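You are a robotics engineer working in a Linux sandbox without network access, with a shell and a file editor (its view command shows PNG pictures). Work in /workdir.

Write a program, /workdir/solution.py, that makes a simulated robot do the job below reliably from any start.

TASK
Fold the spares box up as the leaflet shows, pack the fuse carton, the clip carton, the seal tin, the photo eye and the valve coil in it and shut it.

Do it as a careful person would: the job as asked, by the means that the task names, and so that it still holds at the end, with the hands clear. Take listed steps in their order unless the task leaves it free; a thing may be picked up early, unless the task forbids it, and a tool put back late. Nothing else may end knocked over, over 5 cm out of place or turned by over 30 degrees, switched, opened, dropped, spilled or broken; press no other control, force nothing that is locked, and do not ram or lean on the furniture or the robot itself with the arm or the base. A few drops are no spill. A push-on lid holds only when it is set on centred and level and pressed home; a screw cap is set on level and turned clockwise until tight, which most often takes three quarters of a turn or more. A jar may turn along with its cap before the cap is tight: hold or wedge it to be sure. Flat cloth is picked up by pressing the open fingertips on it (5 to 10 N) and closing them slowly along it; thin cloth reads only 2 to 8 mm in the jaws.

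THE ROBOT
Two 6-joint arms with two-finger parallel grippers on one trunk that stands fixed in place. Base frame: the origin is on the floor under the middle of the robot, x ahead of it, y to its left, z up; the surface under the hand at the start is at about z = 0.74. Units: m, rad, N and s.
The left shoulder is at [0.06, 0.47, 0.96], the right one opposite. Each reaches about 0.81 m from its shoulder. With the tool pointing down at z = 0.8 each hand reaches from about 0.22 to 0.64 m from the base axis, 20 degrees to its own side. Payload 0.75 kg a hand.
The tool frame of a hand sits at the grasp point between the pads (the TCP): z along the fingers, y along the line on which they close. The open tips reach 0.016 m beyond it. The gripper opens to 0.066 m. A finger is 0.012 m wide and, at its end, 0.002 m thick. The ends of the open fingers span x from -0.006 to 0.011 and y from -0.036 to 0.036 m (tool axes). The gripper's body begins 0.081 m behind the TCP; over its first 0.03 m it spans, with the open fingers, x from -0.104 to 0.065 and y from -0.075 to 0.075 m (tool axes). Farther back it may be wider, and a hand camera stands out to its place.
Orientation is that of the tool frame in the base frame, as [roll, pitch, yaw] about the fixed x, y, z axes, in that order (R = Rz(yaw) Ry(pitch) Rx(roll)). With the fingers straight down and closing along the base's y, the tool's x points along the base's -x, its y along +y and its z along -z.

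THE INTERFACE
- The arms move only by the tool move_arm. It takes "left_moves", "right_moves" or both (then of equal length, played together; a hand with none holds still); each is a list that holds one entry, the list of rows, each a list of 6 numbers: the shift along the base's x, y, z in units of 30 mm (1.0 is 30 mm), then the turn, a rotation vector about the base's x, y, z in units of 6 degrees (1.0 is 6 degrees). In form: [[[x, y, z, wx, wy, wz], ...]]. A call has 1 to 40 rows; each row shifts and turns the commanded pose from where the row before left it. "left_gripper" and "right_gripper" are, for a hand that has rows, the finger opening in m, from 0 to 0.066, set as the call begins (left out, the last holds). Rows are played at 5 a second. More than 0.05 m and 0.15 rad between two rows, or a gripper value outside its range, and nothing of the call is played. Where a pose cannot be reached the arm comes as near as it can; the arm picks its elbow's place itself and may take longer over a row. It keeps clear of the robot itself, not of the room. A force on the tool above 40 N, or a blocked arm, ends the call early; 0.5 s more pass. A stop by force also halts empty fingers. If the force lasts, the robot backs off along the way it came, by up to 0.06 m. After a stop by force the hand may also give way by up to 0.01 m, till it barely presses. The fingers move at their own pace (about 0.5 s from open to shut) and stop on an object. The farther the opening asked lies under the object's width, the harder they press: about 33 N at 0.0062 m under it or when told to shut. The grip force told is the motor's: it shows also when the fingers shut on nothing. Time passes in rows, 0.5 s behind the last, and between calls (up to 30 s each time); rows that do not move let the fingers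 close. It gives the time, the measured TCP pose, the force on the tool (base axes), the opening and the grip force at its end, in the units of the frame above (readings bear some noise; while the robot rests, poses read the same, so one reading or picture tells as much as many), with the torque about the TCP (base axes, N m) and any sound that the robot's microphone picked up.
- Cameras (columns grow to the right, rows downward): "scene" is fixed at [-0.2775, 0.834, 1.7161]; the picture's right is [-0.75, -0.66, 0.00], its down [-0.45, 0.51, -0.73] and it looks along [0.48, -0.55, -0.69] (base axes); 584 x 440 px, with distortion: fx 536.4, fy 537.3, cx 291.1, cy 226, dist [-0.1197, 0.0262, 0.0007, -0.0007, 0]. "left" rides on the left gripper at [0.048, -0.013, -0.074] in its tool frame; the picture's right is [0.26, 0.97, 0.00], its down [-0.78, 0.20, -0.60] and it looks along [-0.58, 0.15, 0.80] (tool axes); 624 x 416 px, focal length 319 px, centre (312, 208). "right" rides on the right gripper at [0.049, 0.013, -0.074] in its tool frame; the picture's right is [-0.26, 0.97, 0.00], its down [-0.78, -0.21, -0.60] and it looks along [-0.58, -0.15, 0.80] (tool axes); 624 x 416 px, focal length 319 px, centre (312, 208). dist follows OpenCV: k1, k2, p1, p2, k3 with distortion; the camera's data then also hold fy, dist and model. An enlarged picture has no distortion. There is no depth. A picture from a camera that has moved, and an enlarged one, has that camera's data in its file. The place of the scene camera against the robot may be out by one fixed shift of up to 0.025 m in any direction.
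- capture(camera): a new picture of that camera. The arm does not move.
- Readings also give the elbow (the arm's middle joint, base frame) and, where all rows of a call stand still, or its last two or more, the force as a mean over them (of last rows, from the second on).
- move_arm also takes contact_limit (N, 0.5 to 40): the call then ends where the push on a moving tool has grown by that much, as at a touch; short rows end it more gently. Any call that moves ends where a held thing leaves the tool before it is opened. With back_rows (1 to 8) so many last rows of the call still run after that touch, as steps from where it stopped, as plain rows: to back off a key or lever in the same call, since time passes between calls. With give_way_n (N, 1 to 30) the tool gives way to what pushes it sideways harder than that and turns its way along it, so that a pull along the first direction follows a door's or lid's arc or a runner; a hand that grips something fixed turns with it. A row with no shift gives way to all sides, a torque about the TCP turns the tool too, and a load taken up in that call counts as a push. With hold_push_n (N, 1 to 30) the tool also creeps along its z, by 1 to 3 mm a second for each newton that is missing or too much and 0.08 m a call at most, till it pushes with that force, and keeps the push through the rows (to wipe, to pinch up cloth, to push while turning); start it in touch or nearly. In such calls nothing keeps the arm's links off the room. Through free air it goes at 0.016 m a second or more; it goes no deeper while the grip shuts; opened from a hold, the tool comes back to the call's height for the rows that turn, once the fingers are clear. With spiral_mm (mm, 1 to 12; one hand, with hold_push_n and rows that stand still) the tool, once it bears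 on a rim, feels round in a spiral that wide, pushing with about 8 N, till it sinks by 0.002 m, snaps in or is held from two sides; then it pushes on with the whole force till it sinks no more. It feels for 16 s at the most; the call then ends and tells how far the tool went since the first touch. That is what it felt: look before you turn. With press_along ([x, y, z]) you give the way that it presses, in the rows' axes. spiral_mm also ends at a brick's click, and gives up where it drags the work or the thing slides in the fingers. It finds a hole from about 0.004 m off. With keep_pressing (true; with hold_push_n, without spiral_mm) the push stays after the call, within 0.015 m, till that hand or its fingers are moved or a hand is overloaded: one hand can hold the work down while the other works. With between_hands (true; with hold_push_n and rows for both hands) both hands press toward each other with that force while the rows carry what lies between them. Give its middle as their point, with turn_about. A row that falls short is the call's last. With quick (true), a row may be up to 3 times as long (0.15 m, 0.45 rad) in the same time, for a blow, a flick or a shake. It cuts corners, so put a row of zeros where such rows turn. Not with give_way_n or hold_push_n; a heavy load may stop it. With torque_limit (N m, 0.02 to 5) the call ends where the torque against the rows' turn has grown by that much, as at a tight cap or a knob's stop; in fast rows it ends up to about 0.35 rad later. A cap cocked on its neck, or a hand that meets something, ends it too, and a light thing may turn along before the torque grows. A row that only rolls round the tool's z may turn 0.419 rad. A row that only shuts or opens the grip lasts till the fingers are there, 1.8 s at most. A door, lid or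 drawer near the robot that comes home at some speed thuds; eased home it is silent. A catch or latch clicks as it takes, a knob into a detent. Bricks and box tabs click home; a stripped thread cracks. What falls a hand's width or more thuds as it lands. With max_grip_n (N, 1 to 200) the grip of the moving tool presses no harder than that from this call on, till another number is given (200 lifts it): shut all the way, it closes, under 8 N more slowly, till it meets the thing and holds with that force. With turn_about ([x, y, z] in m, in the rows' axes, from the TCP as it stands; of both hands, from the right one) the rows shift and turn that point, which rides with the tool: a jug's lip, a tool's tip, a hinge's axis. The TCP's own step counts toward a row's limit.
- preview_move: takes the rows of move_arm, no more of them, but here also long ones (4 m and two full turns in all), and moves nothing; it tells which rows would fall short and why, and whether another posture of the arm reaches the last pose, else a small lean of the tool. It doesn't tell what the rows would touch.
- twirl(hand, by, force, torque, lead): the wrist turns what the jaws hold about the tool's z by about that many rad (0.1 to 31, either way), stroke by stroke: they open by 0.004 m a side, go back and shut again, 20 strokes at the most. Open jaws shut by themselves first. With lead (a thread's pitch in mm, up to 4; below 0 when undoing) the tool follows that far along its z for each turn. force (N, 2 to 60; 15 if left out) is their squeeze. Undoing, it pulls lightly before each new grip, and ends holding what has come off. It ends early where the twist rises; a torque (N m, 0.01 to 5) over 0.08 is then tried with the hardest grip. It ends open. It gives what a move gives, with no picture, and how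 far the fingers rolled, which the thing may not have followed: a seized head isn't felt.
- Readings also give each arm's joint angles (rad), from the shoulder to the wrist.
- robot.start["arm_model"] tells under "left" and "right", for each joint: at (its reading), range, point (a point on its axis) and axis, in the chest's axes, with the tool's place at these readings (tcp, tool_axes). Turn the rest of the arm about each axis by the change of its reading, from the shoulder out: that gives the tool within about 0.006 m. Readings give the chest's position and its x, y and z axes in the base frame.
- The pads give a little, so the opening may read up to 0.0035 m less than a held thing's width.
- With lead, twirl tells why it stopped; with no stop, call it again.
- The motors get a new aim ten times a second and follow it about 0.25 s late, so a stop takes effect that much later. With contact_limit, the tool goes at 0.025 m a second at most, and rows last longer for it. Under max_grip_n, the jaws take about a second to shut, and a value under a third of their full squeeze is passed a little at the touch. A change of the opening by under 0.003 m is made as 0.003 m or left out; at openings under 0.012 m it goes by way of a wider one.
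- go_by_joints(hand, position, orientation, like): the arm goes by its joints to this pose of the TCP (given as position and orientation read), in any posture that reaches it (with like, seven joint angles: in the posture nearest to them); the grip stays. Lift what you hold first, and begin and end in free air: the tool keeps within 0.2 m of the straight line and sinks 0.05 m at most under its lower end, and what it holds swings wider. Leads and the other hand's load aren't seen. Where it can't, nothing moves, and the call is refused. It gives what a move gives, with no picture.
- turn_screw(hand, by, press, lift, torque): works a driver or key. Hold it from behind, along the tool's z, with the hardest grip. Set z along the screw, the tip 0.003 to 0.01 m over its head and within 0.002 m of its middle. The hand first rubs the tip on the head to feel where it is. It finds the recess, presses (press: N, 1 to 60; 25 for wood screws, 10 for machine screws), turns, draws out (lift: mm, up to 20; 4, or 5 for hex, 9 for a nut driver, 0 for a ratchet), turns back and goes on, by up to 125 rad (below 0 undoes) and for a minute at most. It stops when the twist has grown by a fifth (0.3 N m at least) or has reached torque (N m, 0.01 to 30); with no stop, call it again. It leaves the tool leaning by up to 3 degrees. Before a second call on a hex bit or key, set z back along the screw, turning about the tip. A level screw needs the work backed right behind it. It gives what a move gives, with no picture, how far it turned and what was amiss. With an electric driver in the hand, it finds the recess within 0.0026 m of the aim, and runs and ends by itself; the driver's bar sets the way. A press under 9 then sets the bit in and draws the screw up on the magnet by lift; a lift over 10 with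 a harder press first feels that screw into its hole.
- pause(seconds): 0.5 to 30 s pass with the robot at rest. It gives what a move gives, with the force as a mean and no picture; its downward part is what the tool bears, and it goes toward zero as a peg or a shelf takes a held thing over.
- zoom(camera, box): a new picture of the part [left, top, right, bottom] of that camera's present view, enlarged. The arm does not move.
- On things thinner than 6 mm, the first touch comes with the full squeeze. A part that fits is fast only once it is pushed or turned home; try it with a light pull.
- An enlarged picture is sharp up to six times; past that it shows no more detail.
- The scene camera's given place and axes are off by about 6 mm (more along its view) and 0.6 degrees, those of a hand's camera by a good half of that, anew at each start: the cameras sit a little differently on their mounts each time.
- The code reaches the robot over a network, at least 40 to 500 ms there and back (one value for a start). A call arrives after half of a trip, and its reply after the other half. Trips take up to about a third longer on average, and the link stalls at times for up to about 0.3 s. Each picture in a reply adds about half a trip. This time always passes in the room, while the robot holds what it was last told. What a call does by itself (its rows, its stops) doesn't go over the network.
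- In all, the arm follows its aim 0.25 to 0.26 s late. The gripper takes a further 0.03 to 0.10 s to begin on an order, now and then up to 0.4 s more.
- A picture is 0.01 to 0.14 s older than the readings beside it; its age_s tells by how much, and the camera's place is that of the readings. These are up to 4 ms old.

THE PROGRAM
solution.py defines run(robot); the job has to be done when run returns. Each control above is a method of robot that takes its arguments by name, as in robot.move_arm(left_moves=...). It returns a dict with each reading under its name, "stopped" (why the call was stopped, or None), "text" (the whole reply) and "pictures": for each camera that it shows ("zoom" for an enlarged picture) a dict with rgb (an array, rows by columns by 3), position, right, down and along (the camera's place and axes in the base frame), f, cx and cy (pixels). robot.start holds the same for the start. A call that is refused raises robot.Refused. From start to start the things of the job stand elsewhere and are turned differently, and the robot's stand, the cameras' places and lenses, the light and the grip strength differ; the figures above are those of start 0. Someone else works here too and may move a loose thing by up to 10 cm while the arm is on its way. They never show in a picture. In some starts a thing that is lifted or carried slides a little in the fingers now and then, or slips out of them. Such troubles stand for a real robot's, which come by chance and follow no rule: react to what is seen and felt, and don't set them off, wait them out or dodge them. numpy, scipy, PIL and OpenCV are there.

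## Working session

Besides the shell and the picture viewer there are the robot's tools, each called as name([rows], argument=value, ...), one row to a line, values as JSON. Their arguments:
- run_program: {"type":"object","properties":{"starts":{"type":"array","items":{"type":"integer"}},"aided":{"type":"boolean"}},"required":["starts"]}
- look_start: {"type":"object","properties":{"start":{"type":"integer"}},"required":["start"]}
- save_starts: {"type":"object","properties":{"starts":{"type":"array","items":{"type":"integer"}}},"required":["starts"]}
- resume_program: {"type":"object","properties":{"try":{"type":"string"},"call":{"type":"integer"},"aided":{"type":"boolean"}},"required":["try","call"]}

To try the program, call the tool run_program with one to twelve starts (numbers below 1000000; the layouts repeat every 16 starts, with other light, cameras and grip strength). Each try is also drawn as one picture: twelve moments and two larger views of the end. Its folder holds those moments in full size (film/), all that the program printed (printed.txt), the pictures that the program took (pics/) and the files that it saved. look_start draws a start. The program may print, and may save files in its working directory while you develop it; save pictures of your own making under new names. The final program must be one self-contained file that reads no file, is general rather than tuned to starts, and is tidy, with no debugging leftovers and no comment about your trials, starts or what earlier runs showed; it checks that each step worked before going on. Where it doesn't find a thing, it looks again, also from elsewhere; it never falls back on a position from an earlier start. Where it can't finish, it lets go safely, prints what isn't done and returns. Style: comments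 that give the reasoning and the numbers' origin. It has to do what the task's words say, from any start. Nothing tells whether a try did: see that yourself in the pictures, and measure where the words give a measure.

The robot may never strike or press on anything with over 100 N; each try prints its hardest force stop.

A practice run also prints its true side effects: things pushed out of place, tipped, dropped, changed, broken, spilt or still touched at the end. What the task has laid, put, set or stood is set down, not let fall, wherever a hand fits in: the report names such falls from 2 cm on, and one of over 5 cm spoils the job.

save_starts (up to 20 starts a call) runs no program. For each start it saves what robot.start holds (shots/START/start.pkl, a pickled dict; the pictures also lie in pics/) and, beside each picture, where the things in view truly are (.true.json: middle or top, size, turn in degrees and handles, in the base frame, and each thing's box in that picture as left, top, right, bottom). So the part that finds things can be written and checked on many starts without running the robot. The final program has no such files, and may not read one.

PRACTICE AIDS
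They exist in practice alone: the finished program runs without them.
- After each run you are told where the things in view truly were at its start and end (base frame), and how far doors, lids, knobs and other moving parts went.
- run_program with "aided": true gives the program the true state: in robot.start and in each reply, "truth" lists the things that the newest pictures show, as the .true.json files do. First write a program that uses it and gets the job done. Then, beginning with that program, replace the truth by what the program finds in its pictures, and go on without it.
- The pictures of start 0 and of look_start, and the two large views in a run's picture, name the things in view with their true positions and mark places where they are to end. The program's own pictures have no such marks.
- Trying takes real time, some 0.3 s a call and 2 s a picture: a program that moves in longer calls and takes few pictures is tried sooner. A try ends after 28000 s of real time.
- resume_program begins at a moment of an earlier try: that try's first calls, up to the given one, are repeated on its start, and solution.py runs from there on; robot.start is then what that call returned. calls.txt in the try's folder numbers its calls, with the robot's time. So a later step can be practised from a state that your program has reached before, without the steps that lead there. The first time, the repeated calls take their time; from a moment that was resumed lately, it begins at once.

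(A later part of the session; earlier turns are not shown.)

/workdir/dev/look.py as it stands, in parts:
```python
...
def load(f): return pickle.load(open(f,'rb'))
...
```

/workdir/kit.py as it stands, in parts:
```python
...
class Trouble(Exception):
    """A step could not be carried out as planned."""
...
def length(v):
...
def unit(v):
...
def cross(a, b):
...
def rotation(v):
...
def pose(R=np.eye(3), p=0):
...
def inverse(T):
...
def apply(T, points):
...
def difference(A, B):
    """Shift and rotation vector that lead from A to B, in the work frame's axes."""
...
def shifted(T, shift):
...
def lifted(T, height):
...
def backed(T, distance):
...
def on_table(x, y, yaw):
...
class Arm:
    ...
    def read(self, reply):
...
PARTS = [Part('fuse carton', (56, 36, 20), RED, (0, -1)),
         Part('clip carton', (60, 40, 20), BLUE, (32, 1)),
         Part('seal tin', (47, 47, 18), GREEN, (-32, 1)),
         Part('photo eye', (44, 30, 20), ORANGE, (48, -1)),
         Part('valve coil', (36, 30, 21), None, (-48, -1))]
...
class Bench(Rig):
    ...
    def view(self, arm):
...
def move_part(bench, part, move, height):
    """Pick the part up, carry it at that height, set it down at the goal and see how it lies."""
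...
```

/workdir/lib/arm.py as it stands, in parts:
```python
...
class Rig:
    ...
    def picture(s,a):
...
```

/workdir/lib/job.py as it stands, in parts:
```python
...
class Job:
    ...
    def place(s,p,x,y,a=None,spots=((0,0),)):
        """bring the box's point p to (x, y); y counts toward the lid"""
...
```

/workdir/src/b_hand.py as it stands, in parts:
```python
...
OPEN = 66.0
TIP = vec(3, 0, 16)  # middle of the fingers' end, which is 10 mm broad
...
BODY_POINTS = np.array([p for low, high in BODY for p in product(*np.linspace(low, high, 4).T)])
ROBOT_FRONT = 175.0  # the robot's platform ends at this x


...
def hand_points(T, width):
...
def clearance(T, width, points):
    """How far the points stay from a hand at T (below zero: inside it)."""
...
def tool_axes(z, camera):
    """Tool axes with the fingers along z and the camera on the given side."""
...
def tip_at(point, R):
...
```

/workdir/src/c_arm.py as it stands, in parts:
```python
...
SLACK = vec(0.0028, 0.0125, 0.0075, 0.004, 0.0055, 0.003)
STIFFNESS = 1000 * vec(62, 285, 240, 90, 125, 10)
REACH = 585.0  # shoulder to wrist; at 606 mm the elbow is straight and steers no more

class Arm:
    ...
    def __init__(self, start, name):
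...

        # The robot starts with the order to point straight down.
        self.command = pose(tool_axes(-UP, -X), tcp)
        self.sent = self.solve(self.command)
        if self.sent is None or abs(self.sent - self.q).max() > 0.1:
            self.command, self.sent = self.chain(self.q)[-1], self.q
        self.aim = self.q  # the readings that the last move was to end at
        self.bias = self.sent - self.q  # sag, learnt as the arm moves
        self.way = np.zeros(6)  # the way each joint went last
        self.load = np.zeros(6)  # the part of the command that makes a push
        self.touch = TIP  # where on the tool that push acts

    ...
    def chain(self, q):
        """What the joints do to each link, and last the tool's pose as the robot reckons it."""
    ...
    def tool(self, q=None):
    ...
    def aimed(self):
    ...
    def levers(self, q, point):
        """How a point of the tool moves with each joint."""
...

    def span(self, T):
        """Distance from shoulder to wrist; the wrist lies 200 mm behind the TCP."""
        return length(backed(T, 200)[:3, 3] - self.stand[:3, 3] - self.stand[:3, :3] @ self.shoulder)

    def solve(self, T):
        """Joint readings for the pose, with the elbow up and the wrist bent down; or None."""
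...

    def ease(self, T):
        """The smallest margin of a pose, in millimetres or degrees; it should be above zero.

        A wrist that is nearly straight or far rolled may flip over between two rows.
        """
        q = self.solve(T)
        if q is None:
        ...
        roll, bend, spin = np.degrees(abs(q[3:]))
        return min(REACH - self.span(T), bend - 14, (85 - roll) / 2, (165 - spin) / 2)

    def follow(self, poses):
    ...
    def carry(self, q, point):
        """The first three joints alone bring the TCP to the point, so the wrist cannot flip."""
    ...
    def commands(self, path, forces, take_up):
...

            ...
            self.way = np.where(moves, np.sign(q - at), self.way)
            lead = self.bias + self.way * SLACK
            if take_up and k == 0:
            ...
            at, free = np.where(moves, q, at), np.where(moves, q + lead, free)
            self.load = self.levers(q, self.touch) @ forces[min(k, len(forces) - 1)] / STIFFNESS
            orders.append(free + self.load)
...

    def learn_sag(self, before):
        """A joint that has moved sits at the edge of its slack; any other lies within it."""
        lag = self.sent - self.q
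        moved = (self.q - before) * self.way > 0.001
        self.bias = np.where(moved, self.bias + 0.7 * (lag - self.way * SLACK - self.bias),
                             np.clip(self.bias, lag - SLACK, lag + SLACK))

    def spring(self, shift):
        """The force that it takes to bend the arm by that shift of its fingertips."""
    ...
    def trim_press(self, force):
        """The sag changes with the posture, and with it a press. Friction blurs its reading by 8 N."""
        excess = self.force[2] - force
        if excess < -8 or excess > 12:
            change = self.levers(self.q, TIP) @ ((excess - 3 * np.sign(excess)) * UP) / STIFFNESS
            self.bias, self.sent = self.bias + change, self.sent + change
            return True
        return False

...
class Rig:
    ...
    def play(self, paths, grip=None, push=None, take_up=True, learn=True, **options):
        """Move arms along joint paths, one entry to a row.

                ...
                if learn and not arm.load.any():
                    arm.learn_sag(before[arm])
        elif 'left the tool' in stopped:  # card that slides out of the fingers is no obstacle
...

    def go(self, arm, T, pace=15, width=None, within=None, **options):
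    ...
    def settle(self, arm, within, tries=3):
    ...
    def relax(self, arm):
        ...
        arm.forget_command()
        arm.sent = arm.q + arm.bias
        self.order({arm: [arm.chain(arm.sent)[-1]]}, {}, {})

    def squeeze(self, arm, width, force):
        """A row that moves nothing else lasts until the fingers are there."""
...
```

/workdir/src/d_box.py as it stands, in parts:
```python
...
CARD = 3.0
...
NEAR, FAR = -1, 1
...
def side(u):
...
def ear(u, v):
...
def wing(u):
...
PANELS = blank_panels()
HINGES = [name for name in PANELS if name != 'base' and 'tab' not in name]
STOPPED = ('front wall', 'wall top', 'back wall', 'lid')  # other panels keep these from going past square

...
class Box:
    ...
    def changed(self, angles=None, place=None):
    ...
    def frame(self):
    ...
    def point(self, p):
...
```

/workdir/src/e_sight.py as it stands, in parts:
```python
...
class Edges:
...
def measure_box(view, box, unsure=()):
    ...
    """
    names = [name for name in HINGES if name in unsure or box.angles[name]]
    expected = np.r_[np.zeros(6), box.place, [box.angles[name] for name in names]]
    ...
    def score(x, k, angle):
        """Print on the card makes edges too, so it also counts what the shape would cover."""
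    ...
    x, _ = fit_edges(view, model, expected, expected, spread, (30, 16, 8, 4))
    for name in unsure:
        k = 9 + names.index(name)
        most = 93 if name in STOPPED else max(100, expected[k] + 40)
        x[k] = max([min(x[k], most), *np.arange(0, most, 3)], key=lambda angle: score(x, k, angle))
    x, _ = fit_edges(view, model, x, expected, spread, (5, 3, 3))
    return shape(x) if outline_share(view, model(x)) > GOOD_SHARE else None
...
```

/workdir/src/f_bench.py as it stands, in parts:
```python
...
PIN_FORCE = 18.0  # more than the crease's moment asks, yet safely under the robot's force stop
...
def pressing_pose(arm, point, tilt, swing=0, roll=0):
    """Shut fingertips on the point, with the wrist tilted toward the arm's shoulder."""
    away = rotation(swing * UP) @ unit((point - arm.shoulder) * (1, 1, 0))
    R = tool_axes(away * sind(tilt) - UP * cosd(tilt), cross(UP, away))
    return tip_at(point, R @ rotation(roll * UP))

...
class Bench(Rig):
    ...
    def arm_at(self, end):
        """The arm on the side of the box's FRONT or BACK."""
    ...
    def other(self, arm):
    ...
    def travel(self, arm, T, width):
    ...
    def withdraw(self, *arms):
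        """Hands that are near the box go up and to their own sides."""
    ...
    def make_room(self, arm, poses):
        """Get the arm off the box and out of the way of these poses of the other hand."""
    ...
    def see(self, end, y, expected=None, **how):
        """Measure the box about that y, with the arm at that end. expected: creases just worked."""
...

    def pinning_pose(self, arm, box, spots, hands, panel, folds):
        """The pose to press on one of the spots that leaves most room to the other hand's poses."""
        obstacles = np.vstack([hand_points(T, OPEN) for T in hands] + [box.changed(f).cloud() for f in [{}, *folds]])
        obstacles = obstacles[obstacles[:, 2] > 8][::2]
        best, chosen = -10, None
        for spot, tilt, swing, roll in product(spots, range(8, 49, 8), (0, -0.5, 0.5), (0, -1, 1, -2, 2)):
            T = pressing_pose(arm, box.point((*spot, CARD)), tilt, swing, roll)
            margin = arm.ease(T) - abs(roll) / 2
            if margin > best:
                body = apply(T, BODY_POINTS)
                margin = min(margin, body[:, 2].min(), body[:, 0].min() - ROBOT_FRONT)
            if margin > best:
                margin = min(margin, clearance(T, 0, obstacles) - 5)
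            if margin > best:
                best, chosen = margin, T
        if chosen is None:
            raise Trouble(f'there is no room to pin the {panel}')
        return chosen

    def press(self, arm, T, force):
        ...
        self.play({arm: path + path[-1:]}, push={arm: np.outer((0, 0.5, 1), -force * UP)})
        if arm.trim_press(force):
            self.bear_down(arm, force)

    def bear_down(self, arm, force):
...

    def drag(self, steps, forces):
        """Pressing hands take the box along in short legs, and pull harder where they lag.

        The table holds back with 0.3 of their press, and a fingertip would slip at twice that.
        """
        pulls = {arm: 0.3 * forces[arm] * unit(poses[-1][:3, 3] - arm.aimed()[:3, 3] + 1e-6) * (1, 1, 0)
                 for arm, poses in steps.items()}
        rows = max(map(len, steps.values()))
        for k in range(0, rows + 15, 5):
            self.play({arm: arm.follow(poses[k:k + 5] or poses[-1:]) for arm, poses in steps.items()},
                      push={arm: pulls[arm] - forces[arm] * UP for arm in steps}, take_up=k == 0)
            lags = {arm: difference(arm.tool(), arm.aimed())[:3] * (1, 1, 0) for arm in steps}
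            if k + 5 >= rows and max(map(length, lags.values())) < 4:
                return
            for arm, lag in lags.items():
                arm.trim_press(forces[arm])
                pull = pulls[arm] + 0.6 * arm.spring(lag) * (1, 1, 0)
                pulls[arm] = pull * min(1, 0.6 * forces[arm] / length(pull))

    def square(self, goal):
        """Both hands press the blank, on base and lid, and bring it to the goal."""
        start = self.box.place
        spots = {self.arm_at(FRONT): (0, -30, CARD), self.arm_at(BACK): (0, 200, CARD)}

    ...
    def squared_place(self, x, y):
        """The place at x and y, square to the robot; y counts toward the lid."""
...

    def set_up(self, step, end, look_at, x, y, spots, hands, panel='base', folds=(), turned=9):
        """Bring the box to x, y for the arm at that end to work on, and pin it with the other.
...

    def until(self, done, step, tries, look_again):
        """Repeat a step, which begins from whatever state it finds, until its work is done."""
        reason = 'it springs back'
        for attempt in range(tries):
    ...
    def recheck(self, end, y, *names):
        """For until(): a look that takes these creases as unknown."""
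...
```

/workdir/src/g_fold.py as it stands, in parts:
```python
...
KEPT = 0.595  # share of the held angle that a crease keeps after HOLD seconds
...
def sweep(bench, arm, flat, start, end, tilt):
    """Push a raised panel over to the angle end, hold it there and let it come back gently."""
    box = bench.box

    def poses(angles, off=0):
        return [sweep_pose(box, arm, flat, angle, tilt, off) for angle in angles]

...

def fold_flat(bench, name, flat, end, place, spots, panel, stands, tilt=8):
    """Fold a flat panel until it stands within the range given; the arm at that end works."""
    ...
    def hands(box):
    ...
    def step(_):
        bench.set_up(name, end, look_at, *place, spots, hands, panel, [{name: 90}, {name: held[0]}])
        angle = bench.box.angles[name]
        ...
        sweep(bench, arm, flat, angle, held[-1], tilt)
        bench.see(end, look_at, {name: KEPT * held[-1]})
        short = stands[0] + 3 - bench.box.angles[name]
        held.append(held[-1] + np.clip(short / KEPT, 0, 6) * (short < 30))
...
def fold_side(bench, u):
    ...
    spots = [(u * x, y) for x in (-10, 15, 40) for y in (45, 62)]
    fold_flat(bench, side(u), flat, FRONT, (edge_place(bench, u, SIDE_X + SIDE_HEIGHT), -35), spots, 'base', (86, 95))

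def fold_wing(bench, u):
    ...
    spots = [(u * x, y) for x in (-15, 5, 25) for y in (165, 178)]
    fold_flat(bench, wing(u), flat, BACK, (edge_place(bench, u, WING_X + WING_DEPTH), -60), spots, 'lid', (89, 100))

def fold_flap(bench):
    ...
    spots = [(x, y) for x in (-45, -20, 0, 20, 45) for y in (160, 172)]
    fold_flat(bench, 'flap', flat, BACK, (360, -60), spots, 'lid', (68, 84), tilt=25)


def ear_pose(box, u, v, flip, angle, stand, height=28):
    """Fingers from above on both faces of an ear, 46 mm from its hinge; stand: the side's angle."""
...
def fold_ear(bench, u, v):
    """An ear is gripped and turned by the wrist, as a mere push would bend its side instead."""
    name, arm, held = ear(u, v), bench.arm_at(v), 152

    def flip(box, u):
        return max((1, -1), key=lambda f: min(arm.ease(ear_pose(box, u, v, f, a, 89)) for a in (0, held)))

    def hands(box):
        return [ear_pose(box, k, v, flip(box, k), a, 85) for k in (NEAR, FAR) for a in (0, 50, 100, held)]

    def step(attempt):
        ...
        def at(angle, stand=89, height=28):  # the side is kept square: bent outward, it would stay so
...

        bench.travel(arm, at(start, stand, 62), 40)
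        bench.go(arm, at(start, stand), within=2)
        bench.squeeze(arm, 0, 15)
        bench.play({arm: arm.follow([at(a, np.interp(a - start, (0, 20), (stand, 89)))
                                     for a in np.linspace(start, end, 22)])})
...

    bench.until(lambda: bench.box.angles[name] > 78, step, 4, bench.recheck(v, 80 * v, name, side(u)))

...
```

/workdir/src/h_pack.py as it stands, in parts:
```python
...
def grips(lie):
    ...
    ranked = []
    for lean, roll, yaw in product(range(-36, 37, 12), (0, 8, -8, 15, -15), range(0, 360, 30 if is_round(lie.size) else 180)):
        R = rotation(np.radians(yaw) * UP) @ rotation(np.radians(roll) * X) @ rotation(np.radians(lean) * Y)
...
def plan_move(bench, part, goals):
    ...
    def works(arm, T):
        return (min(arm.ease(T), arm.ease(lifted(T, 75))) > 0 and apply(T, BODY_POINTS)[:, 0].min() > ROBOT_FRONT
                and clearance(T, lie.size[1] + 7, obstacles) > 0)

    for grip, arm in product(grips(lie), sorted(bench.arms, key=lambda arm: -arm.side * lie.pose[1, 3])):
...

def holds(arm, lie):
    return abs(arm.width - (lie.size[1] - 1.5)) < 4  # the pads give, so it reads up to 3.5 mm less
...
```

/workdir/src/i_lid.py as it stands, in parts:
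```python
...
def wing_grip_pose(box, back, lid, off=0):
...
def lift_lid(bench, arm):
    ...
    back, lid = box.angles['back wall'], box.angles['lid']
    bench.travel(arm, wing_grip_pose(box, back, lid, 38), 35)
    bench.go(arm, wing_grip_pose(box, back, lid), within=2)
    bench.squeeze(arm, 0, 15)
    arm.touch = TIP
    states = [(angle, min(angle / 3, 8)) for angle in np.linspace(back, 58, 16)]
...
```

```bash
cd /workdir; cat > /tmp/t.py <<'E'
import sys,pickle,json,glob; sys.path.insert(0,'/workdir')
import numpy as np, kit
from kit import *
names={p.name for p in PARTS}
for N in range(16):
    th={t['name']:t for f in glob.glob(f'/workdir/shots/{N}/pics/*.true.json') for t in json.load(open(f))['things']}
    out=[]
    for p in PARTS:
        t=th[p.name]; c=1000*np.array(t['centre'][:2]); d=np.hypot(c[0]-60,abs(c[1])-470)
        rad=np.degrees(np.arctan2(c[1]-470*np.sign(c[1]),c[0]-60))
        if d>520 or c[0]<290 or abs(c[1])>500: out.append('%s %s d%.0f rel%.0f'%(p.name[:4],c.round().astype(int).tolist(),d,(t['yaw']-rad+90)%180-90))
    print(N,'; '.join(out),'| others',[(n,(1000*np.array(t.get('centre',t.get('top'))[:2])).round().astype(int).tolist()) for n,t in th.items() if n not in names and not n.startswith('spares')])
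E
python /tmp/t.py
```

```text
0 phot [540, -206] d548 rel-58 | others []
1 fuse [576, -222] d573 rel13; phot [284, -235] d325 rel-77 | others []
2 phot [584, -224] d579 rel-27 | others []
3 fuse [254, -302] d257 rel-27; seal [543, -212] d548 rel82 | others []
4 clip [599, 202] d602 rel43 | others []
5 seal [274, -244] d311 rel-53 | others []
6 clip [567, 248] d553 rel-12; phot [551, -218] d552 rel19 | others []
7 fuse [679, -224] d666 rel1; phot [288, -346] d260 rel4; valv [285, 306] d278 rel27 | others []
8 phot [282, -557] d238 rel70; valv [247, 211] d319 rel-36 | others []Traceback (most recent call last):
  File "/tmp/t.py", line 9, in <module>
    t=th[p.name]; c=1000*np.array(t['centre'][:2]); d=np.hypot(c[0]-60,abs(c[1])-470)
      ~~^^^^^^^^
KeyError: 'seal tin'
```

```bash
cd /workdir; sed -i 's/t=th\[p.name\];/t=th.get(p.name,{"centre":[0,0],"yaw":0});/; s/range(16)/range(9,16)/' /tmp/t.py; python /tmp/t.py
```

```text
9 clip [256, 324] d244 rel-59; seal [0, 0] d474 rel0 | others []
10 fuse [650, -275] d621 rel-86; clip [358, 508] d300 rel36; seal [653, -134] d682 rel-21 | others []
11 fuse [276, -375] d236 rel-31 | others []
12  | others []
13 fuse [612, -529] d555 rel-81; phot [585, -427] d527 rel-44; valv [579, 172] d598 rel-19 | others []
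14 clip [270, 437] d213 rel-65; phot [261, -261] d290 rel1; valv [430, 508] d372 rel-6 | others []
15 clip [584, 428] d526 rel-73; valv [288, 282] d296 rel-68 | others []
```

View /workdir/shots/10/pics/000_scene.png

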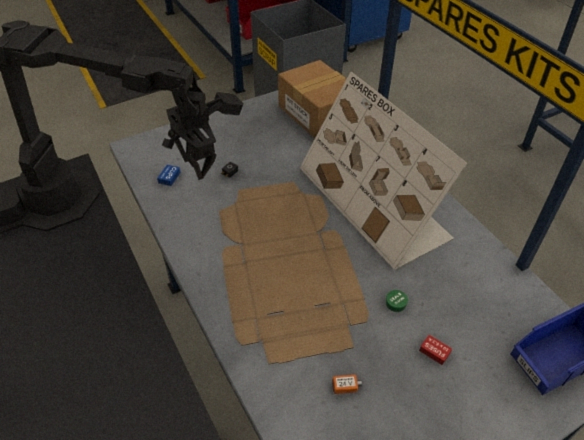

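```bash
cd /workdir; cat > /tmp/t.py <<'E'
import sys,pickle,json,glob,re; sys.path.insert(0,'/workdir')
from dev.look import *
for r in sorted(glob.glob('runs/070_*')+glob.glob('runs/066_*')):
    N=int(r.split('start')[1]); th={t['name']:t for f in glob.glob(f'/workdir/shots/{N}/pics/*.true.json') for t in json.load(open(f))['things']}
    pos={n:1000*np.array(t['centre'][:2]) for n,t in th.items() if n in {p.name for p in PARTS}}; pos['base']=1000*np.array(th['spares box']['centre'][:2]); out=[]; last={}
    L=open(r+'/log.txt').read(); picks=[int(m) for m in re.findall(r'^(\d+) \d+s \S*pick_up\S* .* w[1-5]\d/(?:9|1\d) ',L,re.M)]; seenat={n:0 for n in pos}
    for f in sorted(glob.glob(r+'/data/*view.pkl'),key=lambda f:int(f.split('/')[-1].split('_')[0])):
        n=int(f.split('/')[-1].split('_')[0]); d=load(f)
        for k in pos:
            t=d['truth'].get(k)
            if not t: continue
            p=1000*np.array(t['centre'][:2])
            if length(p-pos[k])>6 and (d['step'] in('find the blank','clear the work area') if k=='base' else not any(seenat[k]<=c<=n for c in picks)): out.append('%s@%d %s>%s'%(k,n,pos[k].round(),p.round()))
            pos[k]=p; seenat[k]=n; last[k]=t
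    ins=''
    if 'base' in last and '===== 18' in L:
        B=on_table(*pos['base'],np.radians(last['base']['yaw']))
        ins=[(*(apply(inverse(B),np.r_[pos[p.name],0])[:2]-(p.slot[0],3.5+36*p.slot[1])).round().astype(int).tolist(),int((last[p.name]['yaw']-last['base']['yaw'])%180-90)) for p in PARTS]
    print(r[5:],out,ins,'left:',re.findall(r'^(\d+) .*move_part.*left the tool',L,re.M))
E
python /tmp/t.py
```

```text
066_start0 []  left: []
066_start13 ['clip carton@931 [411.  40.]>[402.  39.]', 'seal tin@931 [346.  41.]>[337.  34.]', 'valve coil@931 [336. -41.]>[335. -49.]', 'fuse carton@959 [381. -34.]>[383. -45.]', 'clip carton@959 [402.  39.]>[404.  30.]', 'seal tin@959 [337.  34.]>[339.  25.]', 'photo eye@959 [428. -32.]>[429. -42.]', 'valve coil@959 [335. -49.]>[336. -58.]'] [(-2, 3, 1), (-3, 1, 0), (-4, 6, 55), (-3, -2, 1), (-3, -4, 1)] left: []
066_start4 []  left: []
066_start8 []  left: []
070_start1 ['clip carton@101 [417. 423.]>[506. 428.]']  left: []
070_start10 ['fuse carton@733 [ 650. -275.]>[ 672. -266.]']  left: []
070_start11 ['photo eye@909 [418. -46.]>[419. -52.]', 'valve coil@909 [323. -44.]>[324. -50.]'] [(-1, 1, 1), (1, 0, 0), (1, 3, -12), (1, -7, 1), (2, -4, 1)] left: ['123', '124']
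070_start12 ['clip carton@943 [403.  39.]>[395.  40.]', 'seal tin@943 [337.  37.]>[330.  34.]'] [(0, 1, 0), (1, 0, 1), (-1, 0, -15), (2, 0, 0), (0, -5, 0)] left: []
070_start14 ['seal tin@902 [342.  36.]>[337.  32.]', 'fuse carton@929 [376. -37.]>[377. -43.]', 'clip carton@929 [403.  40.]>[407.  34.]', 'photo eye@929 [423. -29.]>[425. -36.]'] [(1, 1, 0), (2, 4, 0), (-2, 2, -16), (0, 7, 0), (2, -3, -1)] left: []
070_start15 []  left: []
070_start3 ['photo eye@138 [ 420. -261.]>[ 447. -306.]', 'fuse carton@1362 [378. -28.]>[378. -18.]', 'clip carton@1362 [410.  42.]>[412.  51.]', 'seal tin@1362 [346.  39.]>[349.  50.]', 'photo eye@1362 [428. -32.]>[428. -24.]', 'valve coil@1362 [332. -29.]>[333. -18.]'] [(1, 3, 0), (1, 1, 1), (2, -1, -60), (3, -3, 0), (3, 3, 0)] left: ['151', '1159']
070_start4 []  left: []
070_start5 ['seal tin@1011 [338.  44.]>[332.  41.]', 'fuse carton@1037 [373. -34.]>[374. -41.]'] [(0, -3, 1), (1, 5, 0), (-2, 5, 10), (-1, 3, 1), (2, 7, -1)] left: []
070_start6 ['seal tin@768 [ 503. -483.]>[ 535. -411.]', 'photo eye@915 [416. -30.]>[417. -36.]'] [(2, -2, -1), (-1, 1, 0), (-1, 1, -5), (2, -3, 0), (0, 5, -2)] left: []
070_start7 []  left: []
070_start9 []  left: []
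```

```bash
cd /workdir; cp -r src /tmp/src070; python - <<'E'
import re
def sub(f,a,b,n=1):
    s=open(f).read(); assert s.count(a)>=1,(f,a); assert n==0 or s.count(a)==n,(f,a,s.count(a)); open(f,'w').write(s.replace(a,b))
f='src/b_hand.py'
sub(f,"ROBOT_FRONT = 175.0  # the robot's platform ends at this x\n","WRIST = vec(0, 0, -200)\n")
f='src/c_arm.py'
sub(f,"""REACH = 585.0""","""SAG = 10.0  # an arm's weight bends it as this force at its wrist would
PLATFORM = vec(180, 110)  # the robot keeps its hands off its platform, which ends at this x and z
REACH = 585.0""")
sub(f,"""        # The robot starts with the order to point straight down.
        self.command = pose(tool_axes(-UP, -X), tcp)
        self.sent = self.solve(self.command)
        if self.sent is None or abs(self.sent - self.q).max() > 0.1:
            self.command, self.sent = self.chain(self.q)[-1], self.q
        self.aim = self.q  # the readings that the last move was to end at
        self.bias = self.sent - self.q  # sag, learnt as the arm moves
""","""        self.aim = self.q  # the readings that the last move was to end at
        self.sent = self.q + self.sag(self.q)  # the joints' present order
        self.command = self.chain(self.sent)[-1]  # the same as a pose, which the next row starts from
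""")
sub(f,'''    def span(self, T):
        """Distance from shoulder to wrist; the wrist lies 200 mm behind the TCP."""
        return length(backed(T, 200)[:3, 3] - self.stand[:3, 3] - self.stand[:3, :3] @ self.shoulder)
''','''    def give(self, q, point, force):
        """How far past q the joints are ordered to exert that force at a point of the tool."""
        return self.levers(q, point) @ force / STIFFNESS

    def sag(self, q):
        return self.give(q, WRIST, SAG * UP)

    def span(self, T):
        """Distance from shoulder to wrist."""
        return length(apply(T, WRIST) - apply(self.stand, self.shoulder))
''')
sub(f,'''    def ease(self, T):''','''    def ease(self, T, press=0):''')
sub(f,'''        A wrist that is nearly straight or far rolled may flip over between two rows.
''','''        A wrist that is nearly straight or far rolled may flip over between two rows. To press,
        the hand is ordered down and toward the robot, and even that order must clear the platform.
''')
sub(f,'''        return min(REACH - self.span(T), bend - 14, (85 - roll) / 2, (165 - spin) / 2)''',
'''        ordered = hand_points(self.chain(q + self.give(q, TIP, -press * UP))[-1], OPEN)
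        room = (ordered[:, ::2] - PLATFORM).max(axis=1).min()
        return min(REACH - self.span(T), bend - 14, (85 - roll) / 2, (165 - spin) / 2, room)''')
sub(f,"lead = self.bias + self.way * SLACK","lead = self.sag(q) + self.way * SLACK")
sub(f,"self.load = self.levers(q, self.touch) @ forces[min(k, len(forces) - 1)] / STIFFNESS","self.load = self.give(q, self.touch, forces[min(k, len(forces) - 1)])")
sub(f,'''    def learn_sag(self, before):
        """A joint that has moved sits at the edge of its slack; any other lies within it."""
        lag = self.sent - self.q
        moved = (self.q - before) * self.way > 0.001
        self.bias = np.where(moved, self.bias + 0.7 * (lag - self.way * SLACK - self.bias),
                             np.clip(self.bias, lag - SLACK, lag + SLACK))
''','''    def infer_order(self, before):
        """Rows are only steps, and the robot may cut them short, so their sum drifts.

        A joint that has moved sits at the edge of its slack, and any other lies within it.
        """
        lag = self.sent - self.q - self.sag(self.q)
        miss = lag - self.way * SLACK
        doubt = np.clip(0.3 * miss, -SLACK, SLACK)  # friction is not the same twice
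        moved = (self.q - before) * self.way > 0.001
        self.sent = self.sent - np.where(moved, miss - doubt, lag - np.clip(lag, -SLACK, SLACK))
        self.command = self.chain(self.sent)[-1]
''')
sub(f,'''        """The sag changes with the posture, and with it a press. Friction blurs its reading by 8 N."""
        excess = self.force[2] - force
        if excess < -8 or excess > 12:
            change = self.levers(self.q, TIP) @ ((excess - 3 * np.sign(excess)) * UP) / STIFFNESS
            self.bias, self.sent = self.bias + change, self.sent + change
            return True
''','''        """Have the next row make up for a press that is clearly off; friction blurs it by 8 N."""
        excess = self.force[2] - force
        if excess < -8 or excess > 12:
            self.command = self.chain(self.sent - self.give(self.q, TIP, (excess - 3 * np.sign(excess)) * UP))[-1]
            return True
''')
sub(f,"arm.learn_sag(before[arm])","arm.infer_order(before[arm])")
sub(f,"arm.sent = arm.q + arm.bias","arm.sent = arm.q + arm.sag(arm.q)")

f='src/f_bench.py'
sub(f,'''    """Shut fingertips on the point, with the wrist tilted toward the arm's shoulder."""''',
'''    """Shut fingertips on the point, the wrist tilted toward the shoulder, the camera toward the robot."""''')
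sub(f,"cross(UP, away))\n    return tip_at(point, R @ rotation(roll * UP))","arm.side * cross(away, UP))\n    return tip_at(point, R @ rotation(arm.side * roll * UP))")
sub(f,'''    def pinning_pose(self, arm, box, spots, hands, panel, folds):
        """The pose to press on one of the spots that leaves most room to the other hand's poses."""
''','''    def pinning_pose(self, arm, box, shift, spots, hands, folds):
        """The pose to press on one of the spots that leaves most room to the other hand; or None.

        The box has yet to be brought to its place, so the pose must also serve that shift before.
        """
''')
sub(f,'''(0, -0.5, 0.5), (0, -1, 1, -2, 2)):
            T = pressing_pose(arm, box.point((*spot, CARD)), tilt, swing, roll)
            margin = arm.ease(T) - abs(roll) / 2
            if margin > best:
                body = apply(T, BODY_POINTS)
                margin = min(margin, body[:, 2].min(), body[:, 0].min() - ROBOT_FRONT)
            if margin > best:
                margin = min(margin, clearance(T, 0, obstacles) - 5)
            if margin > best:
                best, chosen = margin, T
        if chosen is None:
            raise Trouble(f'there is no room to pin the {panel}')
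        return chosen
''','''(0, -0.5, 0.5), np.arange(8) * np.pi / 4):
            T = pressing_pose(arm, box.point((*spot, CARD)), tilt, swing, roll)
            margin = min(apply(T, BODY_POINTS)[:, 2].min(), clearance(T, 0, obstacles) - 5)
            for there in (T, shifted(T, -shift)):
                ease = arm.ease(there, PIN_FORCE) if margin > best else 0
                margin = min(margin, ease) if ease > 0 else -99
            if margin > best:
                best, chosen = margin, T
        return chosen
''')
sub(f,'''        if arm.trim_press(force):
            self.bear_down(arm, force)
''','''        if length(difference(arm.tool(), T)[:3]) > 15:
            raise Trouble('a hand does not come down to press')
        if arm.trim_press(force):
            self.bear_down(arm, force)
''')
s=open(f).read(); a=s.index("    def drag(self"); b=s.index("    def square(self")
s=s[:a]+'''    def drag(self, steps, forces):
        """Pressing hands take along what they press on, in short legs, pulling harder where they lag.

        The table holds back with 0.3 of their press, and a fingertip would slip at twice that.
        The pull starts at half of it: the arms are soft, and too much would carry them far past.
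        """
        pulls = {arm: 0.15 * forces[arm] * unit(poses[-1][:3, 3] - arm.aimed()[:3, 3] + 1e-6) * (1, 1, 0)
                 for arm, poses in steps.items()}
        rows = max(map(len, steps.values()))
        for k in range(0, rows + 20, 5):
            self.play({arm: arm.follow(poses[k:k + 5] or poses[-1:]) for arm, poses in steps.items()},
                      push={arm: pulls[arm] - forces[arm] * UP for arm in steps}, take_up=k == 0)
            lags = {arm: difference(arm.tool(), arm.aimed())[:3] * (1, 1, 0) for arm in steps}
            if k + 5 >= rows and max(map(length, lags.values())) < 5:
                break
            for arm, lag in lags.items():
                arm.trim_press(forces[arm])
                pull = pulls[arm] + 0.7 * arm.spring(lag) * (1, 1, 0)
                pulls[arm] = pull * min(1, 0.6 * forces[arm] / length(pull))
        for arm, lag in lags.items():  # it stays where it has got to
            arm.aim = arm.carry(arm.aim, arm.aimed()[:3, 3] - lag)

'''+s[b:]
a=s.index("    def set_up(self"); b=s.index("    def until(self")
s=s[:a]+'''    def set_up(self, step, end, look_at, x, y, spots, hands, folds=(), turned=9):
        """Bring the box to x, y for the arm at that end to work on, and pin it with the other.

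        hands(box) gives poses of the working hand, and folds are states of the box, that the
        pinning hand has to keep clear of.
        """
        worker, arm, goal = self.arm_at(end), self.arm_at(-end), self.squared_place(x, y)
        for _ in range(5):
            shift = self.box.changed(place=goal).point(look_at * Y) - self.box.point(look_at * Y)
            pinned = self.pins.get(arm) == step
            # A pinned box may stray a little farther before it is worth the trouble.
            askew = abs(self.box.place[2] - goal[2]) > np.radians(turned + 3 * pinned)
            if pinned and not askew and length(shift) < 12:
                return
            if not pinned and not askew:
                there = self.box.changed(place=self.box.place + shift)
                T = self.pinning_pose(arm, there, shift, spots, hands(there), folds)
                if T is not None:
                    self.make_room(worker, [shifted(T, 120 * UP - shift), shifted(T, -shift), T])
                    self.press(arm, shifted(T, -shift), PIN_FORCE)
                    self.pins[arm] = step
            if askew or self.pins.get(arm) != step:
                self.square(goal)
                continue
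            if length(shift) > 9:
                before = arm.tool()
                shares = np.linspace(0, 1, int(length(shift) / 10) + 2)
                self.drag({arm: [shifted(arm.aimed(), share * shift) for share in shares]}, {arm: 15})
                self.bear_down(arm, PIN_FORCE)
                self.box = self.box.changed(place=self.box.place + difference(before, arm.tool())[:3] * (1, 1, 0))
            self.see(end, look_at)
            tip = apply(inverse(self.box.frame()) @ arm.tool(), TIP)
            if length(tip[:2] - spots).min() > 18:  # the box has slid from under the fingers
                self.withdraw(arm)
        if self.pins.get(arm) != step:
            raise Trouble('the box does not come into place')

'''+s[b:]
s=s.replace("reason = 'it springs back'","reason = f'it is not done after {tries} tries'")
open(f,'w').write(s)

f='src/e_sight.py'
sub(f,'''    for name in unsure:
        k = 9 + names.index(name)
        most = 93 if name in STOPPED else max(100, expected[k] + 40)
        x[k] = max([min(x[k], most), *np.arange(0, most, 3)], key=lambda angle: score(x, k, angle))
''','''    for k, name in enumerate(names, 9):  # a panel comes before those that hang on it
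        if name in unsure:
            least = -60 if name in EARS else 0
            most = 93 if name in STOPPED else max(100, expected[k] + 40)
            x[k] = max([min(x[k], most), *np.arange(least, most, 3)], key=lambda angle: score(x, k, angle))
''')
sub(f,"    names = [name for name in HINGES if name in unsure or box.angles[name]]","    names = [name for name in HINGES if name in unsure or box.angles[name]]")
f='src/d_box.py'
sub(f,"STOPPED = (","EARS = [name for name in HINGES if name.endswith(' ear')]\nSTOPPED = (")

f='src/g_fold.py'
sub(f,"def fold_flat(bench, name, flat, end, place, spots, panel, stands, tilt=8):","def fold_flat(bench, name, flat, end, place, spots, stands, tilt=8):")
sub(f,"spots, hands, panel, [","spots, hands, [")
sub(f,"spots, 'base', (86, 95))","spots, (86, 95))")
sub(f,"spots, 'lid', (89, 100))","spots, (89, 100))")
sub(f,"spots, 'lid', (68, 84), tilt=25)","spots, (68, 84), tilt=25)")
sub(f,"        bench.see(end, look_at, {name: KEPT * held[-1]})\n","""        # Folded this far, a side brings its ears down on the end walls, which bend them outward.
        bench.see(end, look_at, {name: KEPT * held[-1]} | {e: -15 for e in EARS if PANELS[e].parent == name})
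""")
sub(f,'''        return max((1, -1), key=lambda f: min(arm.ease(ear_pose(box, u, v, f, a, 89)) for a in (0, held)))''',
'''        angles = box.angles[ear(u, v)], held
        return max((1, -1), key=lambda f: min(arm.ease(ear_pose(box, u, v, f, a, 89)) for a in angles))''')
sub(f,"for a in (0, 50, 100, held)]","for a in (-20, 40, 100, held)]")
sub(f,'''        box = bench.box
        start, stand, way, end = max(0, box.angles[name]), box.angles[side(u)], flip(box, u), held + 4 * attempt
''','''        look()
        box = bench.box
        start, stand, way, end = box.angles[name], box.angles[side(u)], flip(box, u), held + 4 * attempt
''')
sub(f,"    name, arm, held = ear(u, v), bench.arm_at(v), 152\n","    name, arm, held = ear(u, v), bench.arm_at(v), 152\n    look = bench.recheck(v, 80 * v, name, side(u))\n")
sub(f,"step, 4, bench.recheck(v, 80 * v, name, side(u)))","step, 4, look)")
sub(f,'''        bench.travel(arm, at(start, stand, 62), 40)
        bench.go(arm, at(start, stand), within=2)
        bench.squeeze(arm, 0, 15)
''','''        take_card(bench, arm, at(start, stand, 66), at(start, stand), name)
''')
sub(f,'''def ear_pose(box''','''def take_card(bench, arm, above, T, name):
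    """Come down over a standing panel's edge and grip it by its faces."""
    bench.travel(arm, above, 40)
    bench.settle(arm, 4)
    bench.go(arm, T, within=2)
    bench.squeeze(arm, 0, 15)
    if arm.width < 0.7:  # the pads give, so the card reads 2 mm
        raise Trouble(f'the {name} was not between the fingers')


def ear_pose(box''')
f='src/i_lid.py'
sub(f,'''    bench.travel(arm, wing_grip_pose(box, back, lid, 38), 35)
    bench.go(arm, wing_grip_pose(box, back, lid), within=2)
    bench.squeeze(arm, 0, 15)
''','''    take_card(bench, arm, wing_grip_pose(box, back, lid, 38), wing_grip_pose(box, back, lid), wing(NEAR))
''')

f='src/h_pack.py'
sub(f,"range(-36, 37, 12), (0, 8, -8, 15, -15),","range(-36, 37, 12), (0, 8, -8),")
sub(f,'''        return (min(arm.ease(T), arm.ease(lifted(T, 75))) > 0 and apply(T, BODY_POINTS)[:, 0].min() > ROBOT_FRONT
                and clearance(T, lie.size[1] + 7, obstacles) > 0)
''','''        return (arm.span(T) < REACH - 15  # an arm near full stretch steers too coarsely
                and min(arm.ease(T), arm.ease(lifted(T, 75))) > 0 and clearance(T, lie.size[1] + 7, obstacles) > 0)
''')
sub(f,'''def holds(arm, lie):''','''def look_down(bench, arm, T):
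    """From just above a grip, and enough to the camera's side to have all of the part in the picture."""
    bench.go(arm, T @ pose(p=(16, 0, -70)), width=OPEN)
    return bench.view(arm)


def holds(arm, lie):''')
open('/dev/null','w')
E
grep -n "backed(T, 65)\|backed(T, 75)" src/h_pack.py; grep -h "fold_ear.* w[0-9]/1[0-9]\|lift_lid.* w[0-9]/1[0-9]" runs/070*/log.txt | grep -o " w[0-9]/1[0-9]" | sort | uniq -c
```

```text
91:    bench.make_room(bench.other(arm), [backed(T, 65), lifted(move.goal @ move.grip, 70)])
92:    bench.travel(arm, backed(T, 65), OPEN)
127:        bench.go(arm, backed(T, 75), 10)
      5  w0/10
      3  w0/14
      4  w0/17
      3  w0/18
      7  w0/19
      3  w2/12
      7  w2/13
     22  w2/14
     21  w2/15
     50  w2/16
     36  w2/17
      6  w2/18
      1  w3/13
      2  w3/14
      1  w4/12
      2  w4/14
      1  w4/16
      2  w4/17
      1  w5/14
```

```bash
cd /workdir && wc -l src/*.py && cat src/a_geometry.py src/b_hand.py
```

```text
  130 src/a_geometry.py
   51 src/b_hand.py
  304 src/c_arm.py
  126 src/d_box.py
  361 src/e_sight.py
  325 src/f_bench.py
  368 src/g_fold.py
  212 src/h_pack.py
  123 src/i_lid.py
   30 src/j_run.py
 2030 total
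"""Fold the spares box as its leaflet shows, pack the five parts and shut it.

Lengths are in millimetres and forces in newtons. Angles are in degrees, but for joint
angles, rotation vectors and yaws, which are in radians. The work frame is the robot's base
frame lifted to the table top. Poses are 4 x 4 matrices.

The plan follows from how the card and the arms behave:
- A crease keeps only about 0.6 of the angle at which it was held for some seconds. So every
  panel is folded well past square and held there, and then stands by itself.
- The box weighs next to nothing, so one hand pins it while the other folds.
- The arms are read some degrees wrong and their joints stick. The flat blank is a target of
  known size, so the hand cameras first use it to calibrate both arms.
- After every step a hand camera measures the box, and a step that fell short is done again.
"""
from collections import namedtuple
from itertools import count, islice, product

import cv2
import numpy as np
from scipy.ndimage import map_coordinates
from scipy.optimize import least_squares

TABLE_HEIGHT = 740.0
X, Y, UP = np.eye(3)


class Trouble(Exception):
    """A step could not be carried out as planned."""


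# --------------------------------------------------------------------------------- geometry

def vec(*values):
    return np.array(values, float)


def sind(angle):
    return np.sin(np.radians(angle))


def cosd(angle):
    return np.cos(np.radians(angle))


def length(v):
    return np.linalg.norm(v, axis=-1)


def unit(v):
    return np.asarray(v, float) / length(v)[..., None]


def cross(a, b):
    return vec(a[1] * b[2] - a[2] * b[1], a[2] * b[0] - a[0] * b[2], a[0] * b[1] - a[1] * b[0])


def wrapped(angle):
    return (angle + np.pi) % (2 * np.pi) - np.pi


def angle_about(axis, a, b):
    """The turn about the axis that brings a in line with b."""
    return np.arctan2(axis @ cross(a, b), a @ b - (a @ axis) * (b @ axis))


def rotation(v):
    return cv2.Rodrigues(np.asarray(v, float))[0]


def rotation_vector(R):
    return cv2.Rodrigues(np.ascontiguousarray(R))[0].ravel()


def pose(R=np.eye(3), p=0):
    T = np.eye(4)
    T[:3, :3], T[:3, 3] = R, p
    return T


def turn_about(point, v):
    R = rotation(v)
    return pose(R, point - R @ point)


def inverse(T):
    return pose(T[:3, :3].T, -T[:3, :3].T @ T[:3, 3])


def apply(T, points):
    return np.asarray(points) @ T[:3, :3].T + T[:3, 3]


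def nudge(v):
    """The pose for a shift and a rotation vector; twist() is its inverse."""
    return pose(rotation(v[3:]), v[:3])


def twist(T):
    return np.r_[T[:3, 3], rotation_vector(T[:3, :3])]


def difference(A, B):
    """Shift and rotation vector that lead from A to B, in the work frame's axes."""
    return np.r_[B[:3, 3] - A[:3, 3], rotation_vector(B[:3, :3] @ A[:3, :3].T)]


def shifted(T, shift):
    return pose(T[:3, :3], T[:3, 3] + shift)


def lifted(T, height):
    return shifted(T, height * UP)


def backed(T, distance):
    return shifted(T, -distance * T[:3, 2])


def on_table(x, y, yaw):
    return pose(rotation(yaw * UP), (x, y, 0))


def ray(angle):
    """A direction in the y-z plane, turned from y toward z."""
    return vec(0, cosd(angle), sind(angle))


def jacobian(f, x, steps):
    base = f(x)
    return np.stack([(f(x + d) - base) / d.sum() for d in np.diag(steps)], axis=-1)
# ------------------------------------------------------------------------------ hand's shape
# In tool axes, from the data sheet's outline and from what the hand cameras show of the hands.

OPEN = 66.0
TIP = vec(3, 0, 16)  # middle of the fingers' end, which is 10 mm broad
BODY = [((-30, -75, -111), (30, 75, -76)),  # finger rail
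        ((30, -32, -105), (65, 32, -66)),  # camera
        ((-110, -28, -140), (-30, 28, -90)),  # bracket opposite the camera
        ((-35, -38, -225), (35, 38, -100))]  # motor
BODY_POINTS = np.array([p for low, high in BODY for p in product(*np.linspace(low, high, 4).T)])
WRIST = vec(0, 0, -200)


def finger_bounds(back):
    """A finger's section so far behind its end: x from, x to, pad, outer face."""
    return (np.maximum(-28, -2 - 0.42 * back), np.minimum(28, 8 + 0.33 * back),
            0.105 * back, np.minimum(26, 1.5 + 0.51 * back))


def hand_points(T, width):
    back = np.linspace(0, 91, 8)
    x0, x1, pad, outer = finger_bounds(back)
    fingers = [np.c_[x, side * (width / 2 + y), TIP[2] - back]
               for x in (x0, x1) for y in (pad, outer) for side in (1, -1)]
    return apply(T, np.vstack([BODY_POINTS, *fingers]))


def clearance(T, width, points):
    """How far the points stay from a hand at T (below zero: inside it)."""
    p = apply(inverse(T), points)
    x, y, back = p[:, 0], abs(p[:, 1]) - width / 2, TIP[2] - p[:, 2]
    x0, x1, pad, outer = finger_bounds(np.maximum(back, 0))
    gaps = [0.9 * np.max([x0 - x, x - x1, pad - y, y - outer, -back, back - 94], axis=0)]
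    gaps += [np.maximum(low - p, p - high).max(axis=1) for low, high in BODY]
    return np.min(gaps, initial=99)


def tool_axes(z, camera):
    """Tool axes with the fingers along z and the camera on the given side."""
    z = unit(z)
    x = unit(camera - (camera @ z) * z)
    return np.stack([x, cross(z, x), z], axis=1)


def low_corner(R):
    """The part of the fingers' end that meets a level surface first."""
    return TIP + 5 * np.clip(-8 * R[2, 0], -1, 1) * X


def tip_at(point, R):
    return pose(R, point - R @ low_corner(R))
```

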